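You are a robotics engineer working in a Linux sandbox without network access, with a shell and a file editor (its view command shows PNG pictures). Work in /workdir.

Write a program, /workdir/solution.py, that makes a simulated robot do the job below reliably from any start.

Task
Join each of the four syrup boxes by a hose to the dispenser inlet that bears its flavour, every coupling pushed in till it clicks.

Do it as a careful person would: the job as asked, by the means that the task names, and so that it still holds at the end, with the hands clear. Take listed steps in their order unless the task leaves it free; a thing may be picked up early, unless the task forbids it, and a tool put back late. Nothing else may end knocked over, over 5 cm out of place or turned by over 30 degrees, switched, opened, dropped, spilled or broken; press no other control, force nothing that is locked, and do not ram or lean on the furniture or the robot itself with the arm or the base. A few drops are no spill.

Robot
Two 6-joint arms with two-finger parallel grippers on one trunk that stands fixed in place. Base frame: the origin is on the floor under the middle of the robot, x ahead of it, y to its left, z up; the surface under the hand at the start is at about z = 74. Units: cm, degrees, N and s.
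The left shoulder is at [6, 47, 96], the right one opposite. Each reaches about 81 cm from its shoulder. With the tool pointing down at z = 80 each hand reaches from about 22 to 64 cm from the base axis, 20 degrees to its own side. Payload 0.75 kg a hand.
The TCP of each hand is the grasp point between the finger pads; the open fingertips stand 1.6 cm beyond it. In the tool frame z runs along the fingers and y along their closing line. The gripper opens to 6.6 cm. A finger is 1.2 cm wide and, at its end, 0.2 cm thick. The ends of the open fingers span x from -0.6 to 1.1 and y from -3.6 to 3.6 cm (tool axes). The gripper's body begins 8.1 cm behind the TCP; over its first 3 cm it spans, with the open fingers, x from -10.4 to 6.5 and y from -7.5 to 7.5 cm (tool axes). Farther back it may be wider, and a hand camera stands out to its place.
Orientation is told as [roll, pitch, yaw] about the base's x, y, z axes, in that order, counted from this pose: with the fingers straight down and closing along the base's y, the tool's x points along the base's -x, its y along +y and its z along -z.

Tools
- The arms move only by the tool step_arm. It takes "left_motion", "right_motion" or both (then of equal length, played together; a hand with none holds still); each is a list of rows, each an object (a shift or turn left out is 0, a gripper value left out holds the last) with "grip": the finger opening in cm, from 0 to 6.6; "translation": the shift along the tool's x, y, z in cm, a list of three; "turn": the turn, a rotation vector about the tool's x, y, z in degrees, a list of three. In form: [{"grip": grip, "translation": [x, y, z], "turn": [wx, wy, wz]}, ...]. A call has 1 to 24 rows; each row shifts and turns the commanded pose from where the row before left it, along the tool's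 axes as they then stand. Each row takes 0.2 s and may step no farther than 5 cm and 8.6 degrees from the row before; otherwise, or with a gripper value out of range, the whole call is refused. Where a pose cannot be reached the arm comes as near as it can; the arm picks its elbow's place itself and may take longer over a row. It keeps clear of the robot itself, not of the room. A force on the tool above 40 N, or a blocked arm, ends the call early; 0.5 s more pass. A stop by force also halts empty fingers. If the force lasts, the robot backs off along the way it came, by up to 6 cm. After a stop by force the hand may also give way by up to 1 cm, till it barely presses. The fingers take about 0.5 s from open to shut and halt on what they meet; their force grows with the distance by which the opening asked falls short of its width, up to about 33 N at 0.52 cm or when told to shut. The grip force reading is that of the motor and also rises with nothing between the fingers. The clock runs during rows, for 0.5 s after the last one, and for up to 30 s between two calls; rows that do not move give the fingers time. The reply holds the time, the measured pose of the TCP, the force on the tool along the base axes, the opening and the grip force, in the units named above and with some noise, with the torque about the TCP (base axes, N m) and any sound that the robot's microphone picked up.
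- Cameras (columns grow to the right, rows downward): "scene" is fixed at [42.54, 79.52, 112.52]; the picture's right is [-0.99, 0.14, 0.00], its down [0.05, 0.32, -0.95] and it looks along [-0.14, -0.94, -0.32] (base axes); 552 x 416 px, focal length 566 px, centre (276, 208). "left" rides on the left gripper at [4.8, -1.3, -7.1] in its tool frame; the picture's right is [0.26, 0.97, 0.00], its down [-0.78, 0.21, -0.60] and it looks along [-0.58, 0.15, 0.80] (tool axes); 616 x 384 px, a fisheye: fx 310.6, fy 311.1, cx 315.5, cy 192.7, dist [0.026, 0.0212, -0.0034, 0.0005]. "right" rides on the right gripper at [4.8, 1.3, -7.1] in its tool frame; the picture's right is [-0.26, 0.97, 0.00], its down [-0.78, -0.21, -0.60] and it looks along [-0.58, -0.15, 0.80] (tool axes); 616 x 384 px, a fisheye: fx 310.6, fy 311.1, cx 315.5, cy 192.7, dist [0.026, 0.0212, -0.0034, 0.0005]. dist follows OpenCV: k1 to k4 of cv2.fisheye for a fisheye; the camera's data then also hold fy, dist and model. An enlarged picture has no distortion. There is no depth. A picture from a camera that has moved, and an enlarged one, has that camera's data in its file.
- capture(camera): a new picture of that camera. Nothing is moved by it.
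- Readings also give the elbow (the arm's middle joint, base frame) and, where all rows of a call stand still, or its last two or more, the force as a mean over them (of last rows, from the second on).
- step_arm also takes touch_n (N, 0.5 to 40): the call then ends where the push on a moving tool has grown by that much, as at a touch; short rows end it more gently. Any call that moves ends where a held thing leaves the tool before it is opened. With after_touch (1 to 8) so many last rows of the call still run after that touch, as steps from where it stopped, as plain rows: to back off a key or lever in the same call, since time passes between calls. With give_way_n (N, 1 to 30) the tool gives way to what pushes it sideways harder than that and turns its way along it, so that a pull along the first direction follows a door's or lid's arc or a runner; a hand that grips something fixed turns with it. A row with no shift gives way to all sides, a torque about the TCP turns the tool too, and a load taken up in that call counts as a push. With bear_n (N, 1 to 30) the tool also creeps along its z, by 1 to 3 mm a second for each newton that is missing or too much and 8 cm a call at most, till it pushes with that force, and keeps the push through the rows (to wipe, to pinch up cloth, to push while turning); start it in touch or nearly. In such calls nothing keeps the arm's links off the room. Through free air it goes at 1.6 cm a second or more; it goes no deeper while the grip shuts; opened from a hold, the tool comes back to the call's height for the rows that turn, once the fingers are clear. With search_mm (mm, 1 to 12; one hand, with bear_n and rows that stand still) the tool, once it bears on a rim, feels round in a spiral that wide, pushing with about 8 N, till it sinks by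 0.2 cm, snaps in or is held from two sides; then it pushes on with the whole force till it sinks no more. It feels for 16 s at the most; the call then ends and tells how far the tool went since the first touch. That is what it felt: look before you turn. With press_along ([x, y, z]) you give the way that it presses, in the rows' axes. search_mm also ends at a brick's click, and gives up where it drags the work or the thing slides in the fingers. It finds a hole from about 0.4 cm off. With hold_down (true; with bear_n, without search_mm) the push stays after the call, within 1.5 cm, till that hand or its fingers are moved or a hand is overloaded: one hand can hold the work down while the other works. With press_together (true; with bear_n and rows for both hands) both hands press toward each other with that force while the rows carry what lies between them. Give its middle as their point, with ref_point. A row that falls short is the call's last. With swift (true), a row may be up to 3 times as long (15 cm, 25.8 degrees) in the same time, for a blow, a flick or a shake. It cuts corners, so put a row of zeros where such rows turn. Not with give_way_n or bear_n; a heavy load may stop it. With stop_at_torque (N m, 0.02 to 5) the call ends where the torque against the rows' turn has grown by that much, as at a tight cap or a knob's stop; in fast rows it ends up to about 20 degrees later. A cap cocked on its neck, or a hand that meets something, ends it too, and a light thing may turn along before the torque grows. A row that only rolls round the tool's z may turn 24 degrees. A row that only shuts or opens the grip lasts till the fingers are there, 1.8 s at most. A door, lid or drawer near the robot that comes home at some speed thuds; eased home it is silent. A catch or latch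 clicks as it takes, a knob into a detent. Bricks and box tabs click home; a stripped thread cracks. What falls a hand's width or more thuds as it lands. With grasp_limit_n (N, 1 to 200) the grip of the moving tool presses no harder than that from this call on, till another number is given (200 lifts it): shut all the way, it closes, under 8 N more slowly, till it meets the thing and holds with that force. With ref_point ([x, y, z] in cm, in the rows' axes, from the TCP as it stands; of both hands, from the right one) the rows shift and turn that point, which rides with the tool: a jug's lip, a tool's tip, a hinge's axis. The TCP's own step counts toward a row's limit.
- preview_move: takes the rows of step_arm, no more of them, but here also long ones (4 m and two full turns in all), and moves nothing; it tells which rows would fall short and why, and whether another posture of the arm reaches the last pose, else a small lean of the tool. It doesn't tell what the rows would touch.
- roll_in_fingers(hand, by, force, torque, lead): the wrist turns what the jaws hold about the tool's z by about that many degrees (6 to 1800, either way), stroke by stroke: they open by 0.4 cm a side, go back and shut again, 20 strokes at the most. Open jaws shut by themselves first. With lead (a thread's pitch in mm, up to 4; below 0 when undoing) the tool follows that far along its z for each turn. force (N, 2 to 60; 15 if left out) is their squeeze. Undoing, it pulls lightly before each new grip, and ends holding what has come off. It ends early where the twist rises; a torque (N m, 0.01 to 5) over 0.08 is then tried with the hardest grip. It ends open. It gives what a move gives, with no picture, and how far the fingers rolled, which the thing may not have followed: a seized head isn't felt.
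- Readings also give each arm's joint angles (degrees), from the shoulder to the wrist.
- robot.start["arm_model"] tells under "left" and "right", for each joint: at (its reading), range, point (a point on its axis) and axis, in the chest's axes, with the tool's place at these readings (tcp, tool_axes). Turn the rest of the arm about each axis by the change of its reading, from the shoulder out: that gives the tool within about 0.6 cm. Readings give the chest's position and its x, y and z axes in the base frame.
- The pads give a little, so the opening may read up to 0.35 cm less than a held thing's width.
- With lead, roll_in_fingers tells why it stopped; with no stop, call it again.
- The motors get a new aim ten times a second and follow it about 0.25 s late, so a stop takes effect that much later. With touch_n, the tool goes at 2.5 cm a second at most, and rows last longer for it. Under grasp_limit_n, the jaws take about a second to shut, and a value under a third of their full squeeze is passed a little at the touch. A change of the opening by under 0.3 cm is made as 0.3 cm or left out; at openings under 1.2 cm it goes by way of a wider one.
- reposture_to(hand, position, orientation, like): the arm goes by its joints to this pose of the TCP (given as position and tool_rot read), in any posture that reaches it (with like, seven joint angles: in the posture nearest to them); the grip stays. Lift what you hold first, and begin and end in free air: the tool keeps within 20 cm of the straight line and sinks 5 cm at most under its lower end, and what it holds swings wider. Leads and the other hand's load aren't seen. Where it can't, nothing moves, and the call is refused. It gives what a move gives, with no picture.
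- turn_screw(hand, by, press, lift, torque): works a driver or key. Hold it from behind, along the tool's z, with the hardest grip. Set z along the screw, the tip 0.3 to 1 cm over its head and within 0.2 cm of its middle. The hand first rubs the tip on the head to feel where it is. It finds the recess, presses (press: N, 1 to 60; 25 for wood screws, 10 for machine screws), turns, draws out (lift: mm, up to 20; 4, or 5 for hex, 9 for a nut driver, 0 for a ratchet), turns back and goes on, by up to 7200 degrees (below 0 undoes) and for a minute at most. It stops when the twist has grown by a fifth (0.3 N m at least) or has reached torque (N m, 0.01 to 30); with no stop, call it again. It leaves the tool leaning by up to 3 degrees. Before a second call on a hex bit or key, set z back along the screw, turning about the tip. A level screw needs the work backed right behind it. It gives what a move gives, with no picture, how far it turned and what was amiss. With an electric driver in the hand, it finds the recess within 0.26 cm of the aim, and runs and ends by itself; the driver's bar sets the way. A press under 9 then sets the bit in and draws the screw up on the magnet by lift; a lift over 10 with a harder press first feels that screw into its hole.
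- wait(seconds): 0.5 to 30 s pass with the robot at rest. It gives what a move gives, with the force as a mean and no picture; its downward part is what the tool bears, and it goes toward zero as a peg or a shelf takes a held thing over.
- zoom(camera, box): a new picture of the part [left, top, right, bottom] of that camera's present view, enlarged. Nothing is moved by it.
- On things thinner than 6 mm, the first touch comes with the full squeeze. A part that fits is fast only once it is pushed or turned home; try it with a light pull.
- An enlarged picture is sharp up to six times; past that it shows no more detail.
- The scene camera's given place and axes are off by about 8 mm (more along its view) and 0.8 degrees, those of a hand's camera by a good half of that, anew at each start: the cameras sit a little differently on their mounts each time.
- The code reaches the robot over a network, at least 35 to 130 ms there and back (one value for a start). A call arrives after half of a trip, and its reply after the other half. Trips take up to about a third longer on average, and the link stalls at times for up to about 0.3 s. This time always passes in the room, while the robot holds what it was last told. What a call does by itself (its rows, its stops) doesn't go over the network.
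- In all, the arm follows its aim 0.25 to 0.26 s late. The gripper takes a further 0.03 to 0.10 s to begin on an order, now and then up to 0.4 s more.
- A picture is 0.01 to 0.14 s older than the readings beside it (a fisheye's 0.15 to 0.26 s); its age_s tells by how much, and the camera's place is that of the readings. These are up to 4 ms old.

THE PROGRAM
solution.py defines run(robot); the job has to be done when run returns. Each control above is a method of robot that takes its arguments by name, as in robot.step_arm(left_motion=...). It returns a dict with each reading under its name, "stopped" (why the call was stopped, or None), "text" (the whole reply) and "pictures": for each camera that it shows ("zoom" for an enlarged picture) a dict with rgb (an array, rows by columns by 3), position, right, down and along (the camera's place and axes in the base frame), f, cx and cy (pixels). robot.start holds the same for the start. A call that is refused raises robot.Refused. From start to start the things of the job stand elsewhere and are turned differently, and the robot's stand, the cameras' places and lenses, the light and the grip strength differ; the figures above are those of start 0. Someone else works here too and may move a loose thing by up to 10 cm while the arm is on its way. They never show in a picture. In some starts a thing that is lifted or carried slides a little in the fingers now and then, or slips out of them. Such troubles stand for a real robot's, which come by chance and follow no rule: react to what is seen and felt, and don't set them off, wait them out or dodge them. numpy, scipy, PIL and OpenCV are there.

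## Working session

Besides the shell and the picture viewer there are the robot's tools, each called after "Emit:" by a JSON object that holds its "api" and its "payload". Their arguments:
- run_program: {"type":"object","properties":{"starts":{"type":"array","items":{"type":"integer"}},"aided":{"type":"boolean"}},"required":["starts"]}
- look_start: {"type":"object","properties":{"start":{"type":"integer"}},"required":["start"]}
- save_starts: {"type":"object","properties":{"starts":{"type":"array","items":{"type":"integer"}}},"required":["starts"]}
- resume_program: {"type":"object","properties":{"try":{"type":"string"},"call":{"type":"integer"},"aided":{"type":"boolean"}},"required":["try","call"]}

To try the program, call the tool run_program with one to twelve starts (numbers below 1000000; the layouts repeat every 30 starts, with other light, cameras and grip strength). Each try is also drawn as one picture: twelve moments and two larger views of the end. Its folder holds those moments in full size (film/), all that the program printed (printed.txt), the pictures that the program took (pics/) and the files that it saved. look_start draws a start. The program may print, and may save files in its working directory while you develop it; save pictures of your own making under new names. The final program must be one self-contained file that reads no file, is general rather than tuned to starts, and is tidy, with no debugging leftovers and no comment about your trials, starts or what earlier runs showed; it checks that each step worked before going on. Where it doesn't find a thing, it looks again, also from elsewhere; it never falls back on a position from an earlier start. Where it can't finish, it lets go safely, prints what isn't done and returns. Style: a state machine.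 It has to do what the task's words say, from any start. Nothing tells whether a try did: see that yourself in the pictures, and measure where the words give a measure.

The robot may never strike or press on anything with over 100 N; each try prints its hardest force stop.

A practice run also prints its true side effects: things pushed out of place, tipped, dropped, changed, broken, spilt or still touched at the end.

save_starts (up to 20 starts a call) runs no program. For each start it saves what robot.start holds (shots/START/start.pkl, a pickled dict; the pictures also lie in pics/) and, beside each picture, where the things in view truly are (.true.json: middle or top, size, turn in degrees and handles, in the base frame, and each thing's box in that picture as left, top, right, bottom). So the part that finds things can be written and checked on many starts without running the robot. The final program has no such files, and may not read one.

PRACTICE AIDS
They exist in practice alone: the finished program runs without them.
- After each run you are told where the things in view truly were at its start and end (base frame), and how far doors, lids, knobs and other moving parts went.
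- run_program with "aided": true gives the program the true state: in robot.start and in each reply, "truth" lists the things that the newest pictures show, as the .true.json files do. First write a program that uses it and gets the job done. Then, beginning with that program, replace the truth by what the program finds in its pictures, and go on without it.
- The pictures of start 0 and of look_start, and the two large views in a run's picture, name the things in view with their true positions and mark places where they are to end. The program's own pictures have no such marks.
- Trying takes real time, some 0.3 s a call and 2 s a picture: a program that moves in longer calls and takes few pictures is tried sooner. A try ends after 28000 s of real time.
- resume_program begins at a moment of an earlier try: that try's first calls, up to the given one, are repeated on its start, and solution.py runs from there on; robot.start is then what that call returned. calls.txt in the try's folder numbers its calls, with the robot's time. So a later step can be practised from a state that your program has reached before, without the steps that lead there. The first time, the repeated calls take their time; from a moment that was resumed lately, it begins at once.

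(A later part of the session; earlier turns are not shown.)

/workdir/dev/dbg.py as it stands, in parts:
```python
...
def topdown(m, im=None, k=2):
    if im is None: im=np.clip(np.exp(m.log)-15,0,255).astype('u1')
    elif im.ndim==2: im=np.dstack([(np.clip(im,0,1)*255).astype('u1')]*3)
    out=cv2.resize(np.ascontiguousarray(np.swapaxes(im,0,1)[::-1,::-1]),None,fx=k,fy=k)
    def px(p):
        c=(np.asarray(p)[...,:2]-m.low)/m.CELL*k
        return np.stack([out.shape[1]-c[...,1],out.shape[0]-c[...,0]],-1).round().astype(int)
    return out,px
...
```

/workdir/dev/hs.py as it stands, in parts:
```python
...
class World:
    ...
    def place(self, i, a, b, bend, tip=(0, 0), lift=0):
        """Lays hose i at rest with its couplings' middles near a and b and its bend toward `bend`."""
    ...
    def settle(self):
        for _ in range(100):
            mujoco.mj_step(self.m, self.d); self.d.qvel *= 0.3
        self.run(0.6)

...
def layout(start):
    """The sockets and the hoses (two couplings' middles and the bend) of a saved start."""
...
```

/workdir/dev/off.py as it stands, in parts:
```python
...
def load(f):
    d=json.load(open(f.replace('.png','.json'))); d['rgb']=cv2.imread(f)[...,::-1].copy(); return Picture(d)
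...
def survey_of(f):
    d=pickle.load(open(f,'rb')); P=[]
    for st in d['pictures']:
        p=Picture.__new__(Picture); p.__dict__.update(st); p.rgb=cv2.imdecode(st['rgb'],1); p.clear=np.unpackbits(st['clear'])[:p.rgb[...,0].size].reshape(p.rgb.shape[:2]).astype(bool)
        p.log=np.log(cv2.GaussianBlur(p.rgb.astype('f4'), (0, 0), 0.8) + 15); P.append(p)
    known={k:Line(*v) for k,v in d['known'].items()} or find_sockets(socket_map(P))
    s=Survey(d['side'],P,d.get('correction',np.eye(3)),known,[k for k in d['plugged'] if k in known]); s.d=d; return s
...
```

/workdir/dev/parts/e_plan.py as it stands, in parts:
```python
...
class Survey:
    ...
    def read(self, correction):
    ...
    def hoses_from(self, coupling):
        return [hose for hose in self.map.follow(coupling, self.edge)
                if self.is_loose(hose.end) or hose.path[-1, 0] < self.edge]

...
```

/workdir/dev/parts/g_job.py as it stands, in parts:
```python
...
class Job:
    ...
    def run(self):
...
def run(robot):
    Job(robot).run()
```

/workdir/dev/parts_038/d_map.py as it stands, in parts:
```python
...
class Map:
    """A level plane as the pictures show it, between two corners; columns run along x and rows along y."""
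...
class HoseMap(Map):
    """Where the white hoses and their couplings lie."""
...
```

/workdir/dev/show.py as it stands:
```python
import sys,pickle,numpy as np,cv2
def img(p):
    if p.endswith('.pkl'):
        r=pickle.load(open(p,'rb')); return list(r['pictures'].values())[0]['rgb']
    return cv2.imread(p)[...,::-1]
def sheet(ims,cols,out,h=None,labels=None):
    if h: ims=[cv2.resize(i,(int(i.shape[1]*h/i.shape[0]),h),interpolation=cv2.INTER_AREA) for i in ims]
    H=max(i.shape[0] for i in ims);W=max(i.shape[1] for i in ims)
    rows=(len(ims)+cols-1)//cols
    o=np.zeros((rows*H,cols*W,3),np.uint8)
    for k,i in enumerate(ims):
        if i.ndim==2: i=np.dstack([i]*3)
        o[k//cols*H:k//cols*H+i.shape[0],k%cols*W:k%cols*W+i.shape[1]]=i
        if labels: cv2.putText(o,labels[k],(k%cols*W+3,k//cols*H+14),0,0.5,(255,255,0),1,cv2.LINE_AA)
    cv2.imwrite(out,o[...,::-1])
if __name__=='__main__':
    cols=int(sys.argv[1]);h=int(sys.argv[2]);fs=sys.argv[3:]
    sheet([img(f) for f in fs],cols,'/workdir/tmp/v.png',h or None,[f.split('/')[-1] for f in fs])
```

```bash
cd /workdir; ls tmp/s*.py; for f in tmp/s[0-9].py tmp/s1[0-9].py; do echo "== $f"; grep -h -E '^def |"""' $f | cut -c1-150; done; cat tmp/s9.py; sed -n 110,263p dev/parts/b_vision.py | grep -n -E "^def |^class |^[A-Z_]+ ="
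```

```text
tmp/s1.py
tmp/s10.py
tmp/s11.py
tmp/s2.py
tmp/s3.py
tmp/s4.py
tmp/s5.py
tmp/s6.py
tmp/s7.py
tmp/s8.py
tmp/s9.py
tmp/sol_039.py
== tmp/s1.py
def seq(p,first,flav1,flav2,boxes_first):
def rear_outer(p): seq(p,0,p.outer,p.inner,False)
def rear_inner(p): seq(p,0,p.inner,p.outer,False)
def rear_outer_boxes(p): seq(p,0,p.outer,p.inner,True)
def front_outer(p): seq(p,1,p.outer,p.inner,False)
== tmp/s2.py
def high(p, x, y, z, tilt=95):
    """A pose with the TCP at this place (y from the middle, outward), facing as near to ahead as the arm allows."""
def go(p,pose,step=2.5): p.w.follow(p.user.route(p.w.hand,pose),step)
def hoist(p,x=-4,y=28,z=144):
def lay_for(p,key,tx,ty):
def hoisted(p,tx,ty):
def park(p,i,e):
def ri_hoist(p):
def parked(p):
== tmp/s3.py
def front_outer_boxes(p): seq(p,1,p.outer,p.inner,True)
def push(p,i,e,y=30,x=-7,lift=2.5):
def pushed(p):
== tmp/s4.py
def save(p):
def restore(p,s):
def stage1(job):
def cache(first):
def aloft(p,x,y,z,h=0):
def fly(p,W,film=False):
def judge(p,i,e,key):
def trial(job):
def tryout(first,W,cases,wrong=0,film=False):
== tmp/s5.py
== tmp/s6.py
def draw(p,i,bend,way,top=104,film=False,out=8,roll=0):
    """Takes hose i near its bend and lays it with the bend here and the couplings that way (degrees from inward, + is forward)."""
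def touching(w): return cdist(dense(w.nodes(0))[:,:2],dense(w.nodes(1))[:,:2]).min()<1.2
def b4(p):
def unhook(job):
== tmp/s7.py
def b4n(p):
== tmp/s8.py
def drag(p,i,bend=(-21,58),way=0,high=3,run=12,over=0,film=False):
def trial(job):
def tryout(kw,via,cases,out='v'):
== tmp/s9.py
def drag(p,i):
def full(p):
== tmp/s10.py
def unhook(p,i,out=20,low=5,top=105,reach=12,bend=48,ahead=5,film=False):
def touching(w): return cdist(dense(w.nodes(0))[:,:2],dense(w.nodes(1))[:,:2]).min()<1.2
def job(a):
== tmp/s11.py
def predrag(p,i,out=16,fw=2,lift=2.5):
    """grip the front leg just before the bend and draw the hose straight out"""
def lost(p):
def mv(p,*a):
def N0(p):
def judge2(p):
def N1(p): predrag(p,1); N0(p)
def O0(p):
def O1(p):
def O2(p): predrag(p,1); O0(p)
exec(open('/workdir/tmp/s4.py').read().rsplit("if __name__",1)[0])
def drag(p,i):
    w=p.w; s=true_survey(w,p.side); s.keys=set(w.plugged); P=w.nodes(i); path=dense(P,3); arm=p.user=p.arm
    if s.amid_the_plugged(path).max()<0: return False
    t=min(drags_on(Hose(path,level(w.coupling(i,1)),0),arm,s,[]),key=lambda t:t.cost,default=None)
    if t is None: p.events.append('d:nograsp'); p.snap('nograsp'); return False
    j=int(np.linalg.norm(((P[1:]+P[:-1])/2-t.stretch.at(3.1))[:,:2],axis=1).argmin())
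    if t.grasp.clutter(s.map,t.stretch)>0.6: p.events.append('d:crowded')
    h=t.grasp.pose(t.stretch); w.grab_hose(i,j,h); w.pull=0; poses=[h.shifted(TUG_HEIGHT*UP)]
    for q in t.way: poses+=arm.route(poses[-1],q)
    w.follow(poses,2); w.release()
    if w.pull>4: p.events.append('d:pull')
    w.pull=0; p.snap(f'drawn {j}'); return True
def full(p):
    e=p.handed(0); p.move(0,e,(p.inner,'box'),'1b'); p.move(0,1-e,(p.inner,'inlet'),'1i')
    if drag(p,1) and drag(p,1): p.events.append('twice')
    e=p.handed(1); p.move(1,e,(p.outer,'box'),'2b'); p.move(1,1-e,(p.outer,'inlet'),'2i')
if __name__=='__main__': evaluate(['full'],seeds=(1,2))
24:LEAST_SHARE = 0.5
27:def edge_normals(picture, points, tangents):
33:def likely_lines(picture, shape, guess, shifts, axes, blur):
57:def nearest_edges(picture, pixels, normals, reach):
71:def refine(picture, shape, line, fixed_axis=False, covered=None):
99:def locate(picture, shape, guess, shifts, axes, blur=0.07, **options):
113:def shifts_in_view(picture, point, sideways, deep):
119:def axes_near(axis, yaws=(0,), pitches=(0,)):
127:FLAVOURS = {'lemon': (0.17, -1.5), 'grape': (0.3, 0.85), 'mint': (-0.9, -0.4), 'peach': (0.65, -0.8)}
130:def colour_likeness(picture, flavour):
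136:def colour_spots(picture, flavour, pixels_per_cm, least):
145:def fit_socket(picture, flavour, middle, axis, yaws, deep):
```

```bash
cd /workdir; cat dev/maps.py; cat dev/sum.py; python3 dev/maps.py 4 330 039s4:0,1,2,3,4,5,6,7,8,9,10,11
```

```text
"""maps.py RUN:i,j,k ... : sheet of the i-th maps (or #N: last picture of kind map at or before N; dN: that picture)"""
import sys,glob,os
sys.path.insert(0,'/workdir/dev')
from show import sheet,img
fs=[]
for a in sys.argv[3:]:
    run,idx=a.split(':'); run=run.replace('s','_start'); M=sorted(glob.glob(f'/workdir/runs/{run}/d*_map.jpg'))
    for i in idx.split(','):
        if i[0]=='d': fs+=glob.glob(f'/workdir/runs/{run}/d{int(i[1:]):03d}_*')
        elif i[0]=='#': fs.append([m for m in M if int(os.path.basename(m)[1:4])<=int(i[1:])+1][-1])
        else: fs.append(M[int(i)])
if os.path.exists('/workdir/tmp/v.png'): os.remove('/workdir/tmp/v.png')
sheet([img(f) for f in fs],int(sys.argv[1]),'/workdir/tmp/v.png',int(sys.argv[2]),[f.split('_start')[1].split('_')[0] for f in fs])
"""sum.py RUNPREFIX : one line a round"""
import sys,glob,re
for d in sorted(glob.glob(f'/workdir/runs/{sys.argv[1]}*')):
    print('==',d.split('/')[-1]); row=''; tgt=''; n=0; f=''
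    for l in open(d+'/log.txt'):
        l=l.rstrip(); k=l.split('#')[-1]
        if l.startswith('  ends'):
            c=[float(x) for x in re.findall(r'(-?[\d.]+)@',l)]; tgt='m%.0f '%(c[1]-c[0]) if len(c)>1 else 'm- '
        if l.startswith('  target'): tgt=''.join(w[0] for w in re.findall(r"'(\w+)'",l)[:2])+' '+tgt
        if l.startswith('  plan'):
            g=re.search(r'place=([\d.]+), tilt=(\d+), roll=(-?\d+), opening=([\d.]+), backward=(\w)',l).groups()
            row+=f" | {tgt}{l.split()[2][0].upper()}"+('' if 'carry' in l else ' TUG#'+k if 'draw_free' in l else ' shift')+(' ?' if 'doubtful' in l else '')+('' if g[0]=='3.3' and g[4]=='F' or g[0]=='3.1' else f' p{g[0]}'+'b'*(g[4]=='T')); tgt=''; n=0
        if l.startswith('  judge'): row+=' WRONG#'+k if 'WRONG' in l else ''; row+=' LOW' if 'LOW' in l else ''
        if l.startswith('PAIRS') or l.startswith('EMPTY'): row+=' || '+l
        if l.startswith('   str'): n+=1; f=l.split()[1]
        if l.startswith('PLUGGED'): row+=' OK'+('' if n<13 else f'({n},{f})')
        if l.startswith('SETBACK'): row+=' !!'+tgt+' '.join(w for w in l.split()[1:-1] if w not in('the','is','a','to','be'))[:44]+' #'+k; tgt=''
    print(row)
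```

View /workdir/tmp/v.png

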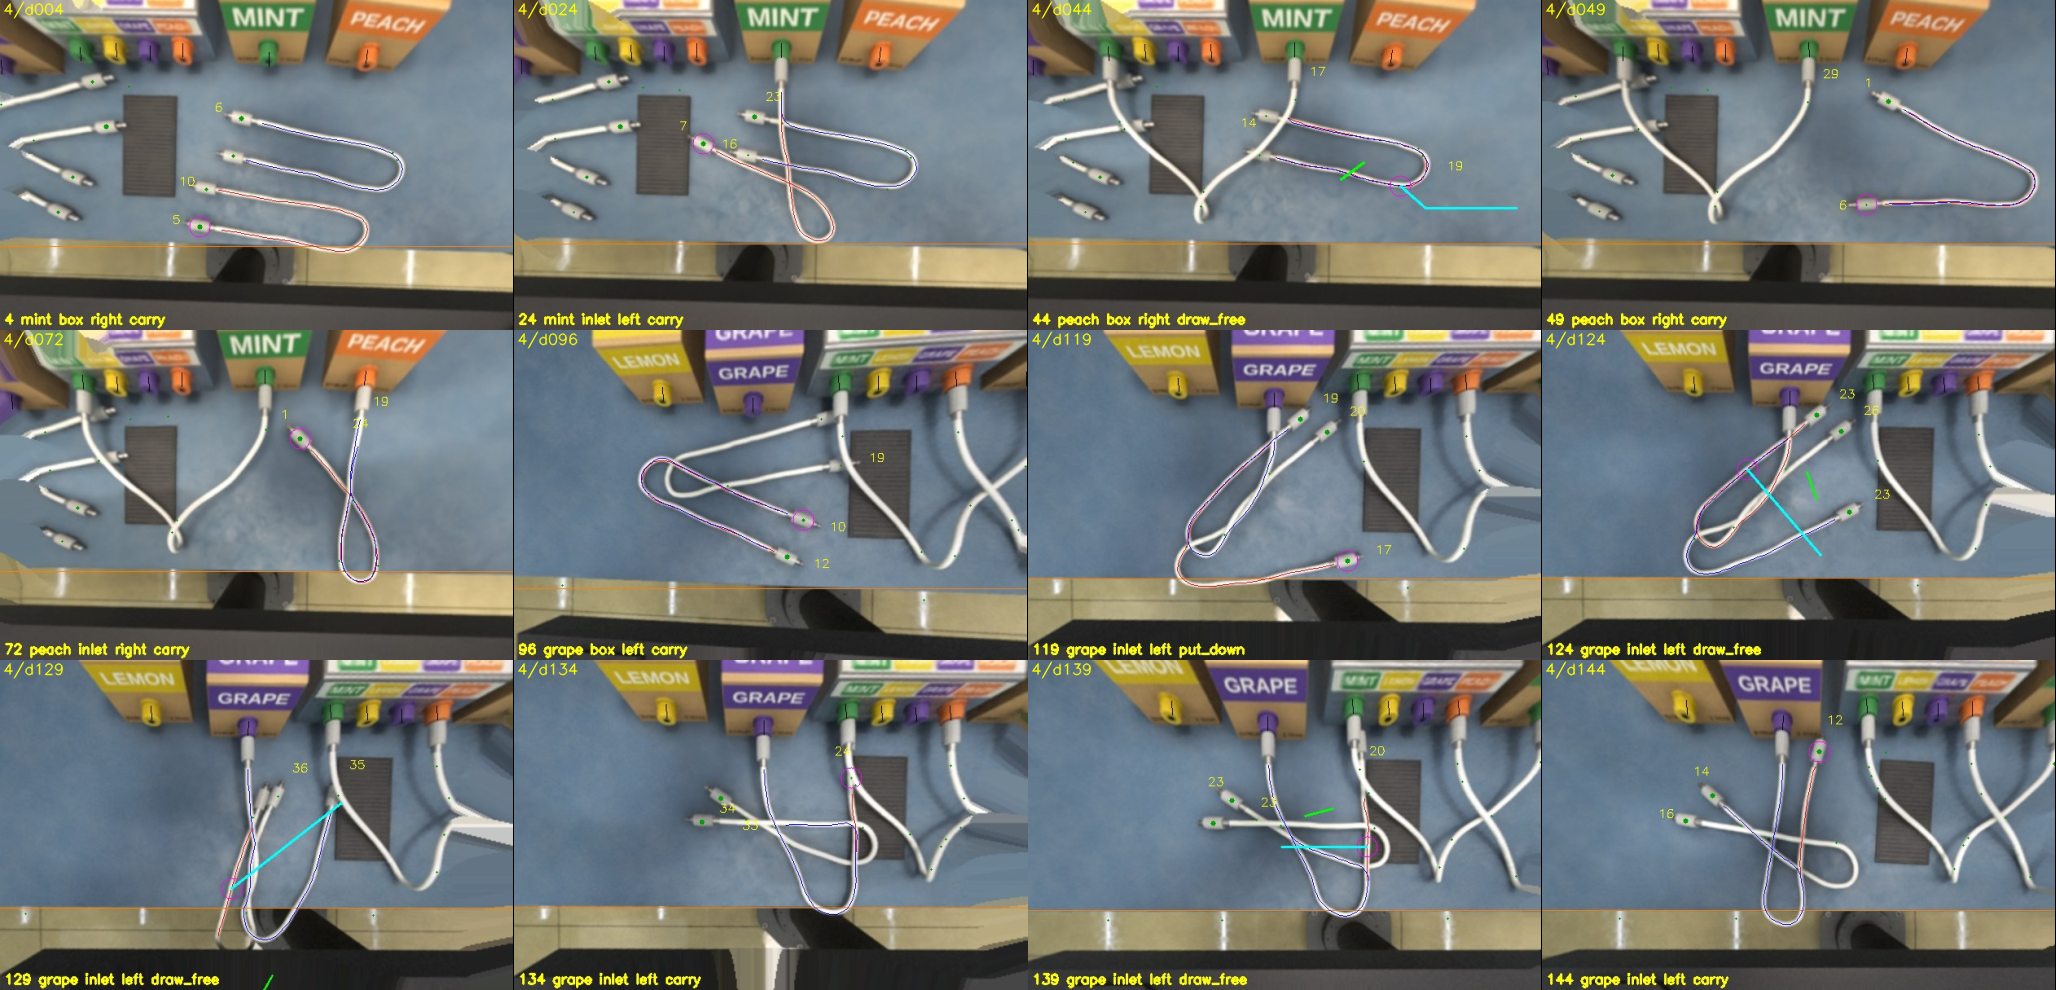

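```bash
cd /workdir; python3 -c "
import mujoco; print(mujoco.__version__); print([x for x in dir(mujoco.mjtEnableBit) if x.startswith('mjENBL')],[x for x in dir(mujoco.mjtDisableBit) if x.startswith('mjDSBL')])"
export OMP_NUM_THREADS=1 OPENBLAS_NUM_THREADS=1
cat > tmp/t70.py <<'E'
exec(open('/workdir/dev/ev.py').read())
S,H=layout(4)
for n in (2,4):
    w=World(S,n,dict(Lg=16,mu=0.5))
    for i,h in enumerate((H[1]+H[-1])[:n]): w.place(i,*h,lift=0.2+i%2)
    w.settle(); t=time.time(); w.run(4); print(n,time.time()-t,w.d.ncon)
f=sorted(glob.glob('/workdir/runs/039_start4/s*.pkl'))[-3]
t=time.time(); s=survey_of(f); print('survey',time.time()-t); t=time.time(); s.hoses_from(s.loose[0]); print('trace',time.time()-t)
t=time.time(); HoseMap(s.pictures,s.map.low,s.map.low+[54,84]); print('hosemap',time.time()-t)
t=time.time(); Map(s.pictures,s.map.low,s.map.low+[54,84],75); print('map',time.time()-t)
f=sorted(glob.glob('/workdir/runs/039_start4/s*.pkl'))[9]; s=survey_of(f)
a,_=topdown(s.map,k=2.2); b,_=topdown(s.map,s.map.white,k=2.2); cv2.imwrite('tmp/v.png',np.hstack([a,b])[...,::-1])
print(np.exp(s.map.log[200,100])-15, s.map.eye, s.dispenser, s.edge)
E
python3 tmp/t70.py; python3 -c "
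import json,glob
for f in glob.glob('/workdir/shots/4/pics/*.true.json'):
    for t in json.load(open(f))['things']:
        if 'mat' in t['name'] or 'disp' in t['name']: print(t)
"
```

```text
3.10.0
['mjENBL_DIAGEXACT', 'mjENBL_ENERGY', 'mjENBL_FWDINV', 'mjENBL_INVDISCRETE', 'mjENBL_OVERRIDE', 'mjENBL_SLEEP'] ['mjDSBL_ACTUATION', 'mjDSBL_AUTORESET', 'mjDSBL_CLAMPCTRL', 'mjDSBL_CONSTRAINT', 'mjDSBL_CONTACT', 'mjDSBL_DAMPER', 'mjDSBL_EQUALITY', 'mjDSBL_EULERDAMP', 'mjDSBL_FILTERPARENT', 'mjDSBL_FRICTIONLOSS', 'mjDSBL_GRAVITY', 'mjDSBL_ISLAND', 'mjDSBL_LIMIT', 'mjDSBL_MIDPHASE', 'mjDSBL_MULTICCD', 'mjDSBL_NATIVECCD', 'mjDSBL_REFSAFE', 'mjDSBL_SENSOR', 'mjDSBL_SPRING', 'mjDSBL_WARMSTART']
2 0.6660459041595459 31
4 0.9627761840820312 71
survey 0.6236481666564941
trace 0.5885312557220459
hosemap 0.49716687202453613
map 0.06775188446044922
[123. 137. 151.] [ 34.19  34.16 107.35] [52.55 10.07 78.2 ] 24.05080553241673
{'name': 'drip mat', 'centre': [39.5, 9.8, 74.2], 'size': [9.0, 17.0, 0.4], 'yaw': -91.0, 'tilt': 0, 'foot_top_z': [74.0, 74.4], 'box': [232, 235, 342, 282]}
{'name': 'syrup dispenser', 'centre': [62.9, 10.0, 89.0], 'size': [23.0, 23.2, 30.0], 'yaw': -90.0, 'tilt': 0, 'foot_top_z': [74.0, 104.0], 'box': [55, 54, 249, 270]}
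{'name': 'drip mat', 'centre': [39.5, 9.8, 74.2], 'size': [9.0, 17.0, 0.4], 'yaw': -91.0, 'tilt': 0, 'foot_top_z': [74.0, 74.4], 'box': [427, 32, 507, 116]}
{'name': 'syrup dispenser', 'centre': [62.9, 10.0, 89.0], 'size': [23.0, 23.2, 30.0], 'yaw': -90.0, 'tilt': 0, 'foot_top_z': [74.0, 104.0], 'box': [376, 200, 591, 464]}
{'name': 'drip mat', 'centre': [39.5, 9.8, 74.2], 'size': [9.0, 17.0, 0.4], 'yaw': -91.0, 'tilt': 0, 'foot_top_z': [74.0, 74.4], 'box': [23, -114, 170, 90]}
{'name': 'syrup dispenser', 'centre': [62.9, 10.0, 89.0], 'size': [23.0, 23.2, 30.0], 'yaw': -90.0, 'tilt': 0, 'foot_top_z': [74.0, 104.0], 'box': [-11, 65, 202, 446]}
```

View /workdir/tmp/v.png

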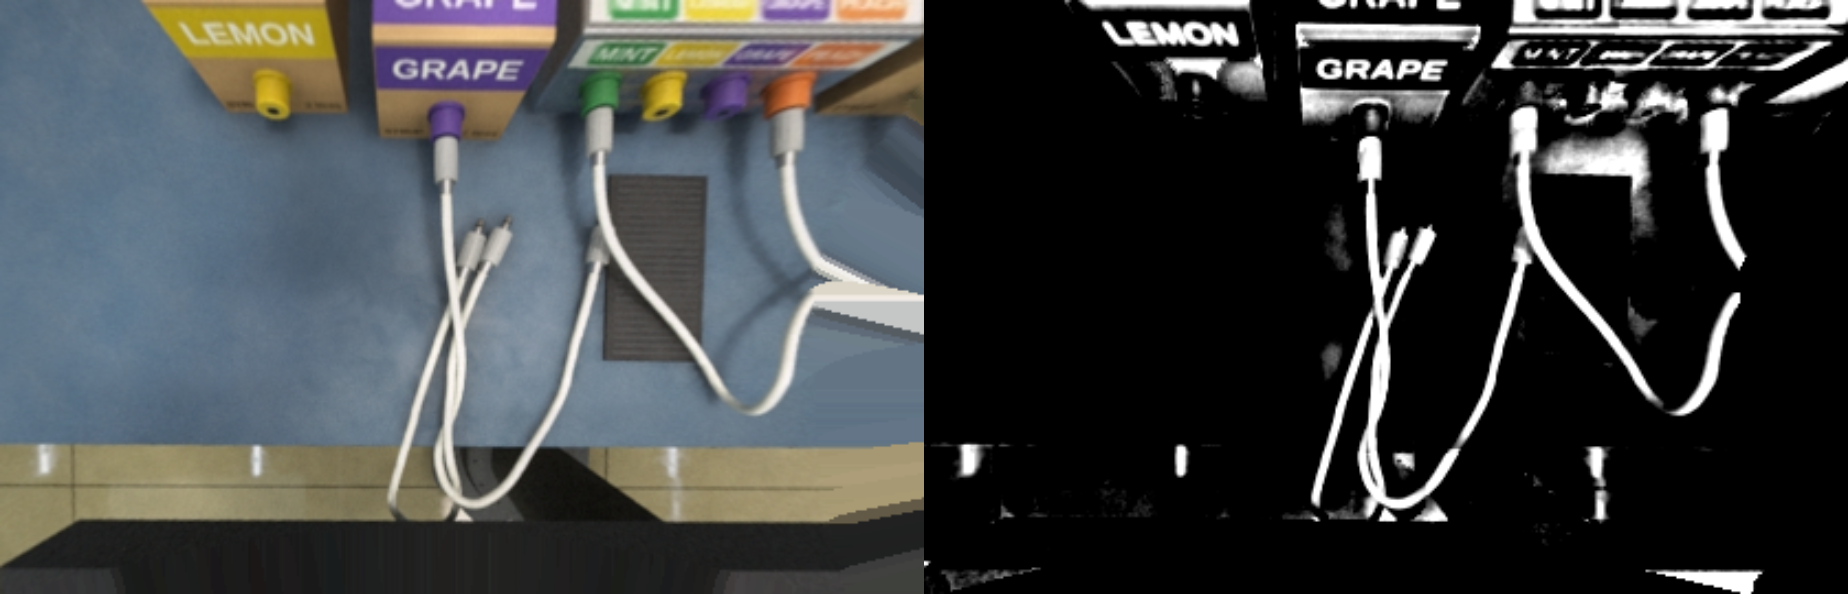

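```bash
cd /workdir; export OMP_NUM_THREADS=1 OPENBLAS_NUM_THREADS=1
cat > tmp/t71.py <<'E'
exec(open('/workdir/dev/off.py').read())
R=[]
for d in sorted(glob.glob('/workdir/runs/03[6-9]*')):
    for f in sorted(glob.glob(d+'/s*.pkl'))[1:8:3]:
        try: s=survey_of(f)
        except Exception as e: continue
        R.append(s.dispenser[0]-s.edge)
print(np.round(sorted(R),1))
E
python3 tmp/t71.py; grep -n "def search_socket" -B3 -A3 dev/parts/f_hand.py | head -5; sed -n 1,12p runs/039_start4/calls.txt; cat dev/show.py dev/ed.py; grep -h "STOP" runs/03*/log.txt | cut -c1-110 | head -20
```

```text
[25.9 26.9 27.5 27.5 27.5 27.5 27.5 27.7 27.7 27.7 27.7 27.9 27.9 27.9 27.9 28.1 28.1 28.1 28.1 28.3 28.3 28.3 28.3 28.3 28.3 28.3 28.3 28.3 28.3 28.5 28.5 28.5 28.5 28.5 28.5 28.5 28.5 28.5 28.5 28.5 28.5 28.7 28.7
 28.7 28.7 28.7 28.7 28.9 28.9 28.9 28.9 28.9 29.1 29.1 29.3 29.3 29.7 29.7 29.7 29.7 29.9]
152-    return arm.close_up(overview, overview.eye + 10 * overview.ray((320, 175)), 3.8)
153-
154-
155:def search_socket(arm, overview, flavour, guess):
156-    """The socket of this flavour near the guess, as the overview shows it, or None."""
1 3.6 s step_arm
2 5.6 s step_arm
3 5.7 s capture
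4 6.0 s capture
5 7.5 s step_arm
6 7.6 s capture
7 9.0 s step_arm
8 9.1 s capture
9 10.6 s step_arm
10 10.7 s capture
11 12.3 s step_arm
12 12.5 s capture
import sys,pickle,numpy as np,cv2
def img(p):
    if p.endswith('.pkl'):
        r=pickle.load(open(p,'rb')); return list(r['pictures'].values())[0]['rgb']
    return cv2.imread(p)[...,::-1]
def sheet(ims,cols,out,h=None,labels=None):
    if h: ims=[cv2.resize(i,(int(i.shape[1]*h/i.shape[0]),h),interpolation=cv2.INTER_AREA) for i in ims]
    H=max(i.shape[0] for i in ims);W=max(i.shape[1] for i in ims)
    rows=(len(ims)+cols-1)//cols
    o=np.zeros((rows*H,cols*W,3),np.uint8)
    for k,i in enumerate(ims):
        if i.ndim==2: i=np.dstack([i]*3)
        o[k//cols*H:k//cols*H+i.shape[0],k%cols*W:k%cols*W+i.shape[1]]=i
        if labels: cv2.putText(o,labels[k],(k%cols*W+3,k//cols*H+14),0,0.5,(255,255,0),1,cv2.LINE_AA)
    cv2.imwrite(out,o[...,::-1])
if __name__=='__main__':
    cols=int(sys.argv[1]);h=int(sys.argv[2]);fs=sys.argv[3:]
    sheet([img(f) for f in fs],cols,'/workdir/tmp/v.png',h or None,[f.split('/')[-1] for f in fs])
def _p(f): return f if f.startswith('/') else '/workdir/dev/'+('parts/' if f[1]=='_' else '')+f
def sub(f, a, b, n=1):
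    p=_p(f); s=open(p).read()
    assert a in s, (f,a[:60]); open(p,'w').write(s.replace(a,b,n))
def between(f,a,b,new):
    p=_p(f); s=open(p).read(); i=s.index(a); j=s.index(b,i) if b else len(s); open(p,'w').write(s[:i]+new+s[j:])
STOP left time: 206.8
STOP right time: 745.7
STOP right None [ 30.86 -33.65  78.04] [ 41.16 -18.    78.54] #6
STOP right None [ 31.24 -33.99  79.99] [ 32.   -34.36  91.  ] #6
STOP right None [ 30.84 -34.08  78.09] [ 40.14 -42.12  77.6 ] #16
STOP left None [28.45 36.57 78.58] [28.24 36.91 91.  ] #6
STOP left stopped in row 7 (left hand): the held thing left the tool; the commanded pose is now the measured o
STOP right stopped in row 7 (right hand): the held thing left the tool; the commanded pose is now the measured
STOP right stopped in row 21 (right hand): the arm was blocked; the commanded pose is now the measured one [37
STOP left stopped in row 7 (left hand): the force on the tool passed its limit at 40 N (the readings are from 
STOP left None [ 28.28 -11.7   76.39] [ 27.18 -10.92  91.  ] #154
STOP right stopped in row 7 (right hand): the held thing left the tool; the commanded pose is now the measured
STOP right stopped in row 3 (right hand): the force on the tool passed its limit at 40 N (the readings are fro
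STOP left None [41.8  38.38 78.03] [42.03 38.19 77.7 ] #148
STOP left stopped in row 6 (left hand): the held thing left the tool; the commanded pose is now the measured o
STOP left None [23.54 24.29 75.99] [23.52 24.31 75.78] #87
STOP right None [48.39 -6.67 88.  ] [49.2  -6.75 91.  ] #149
STOP right stopped in row 4 (right hand): the force on the tool passed its limit at 40 N (the readings are fro
STOP right stopped in row 2 (right hand): the force on the tool passed its limit at 40 N (the readings are fro
STOP right stopped in row 5 (right hand): the force on the tool passed its limit at 40 N (the readings are fro
```

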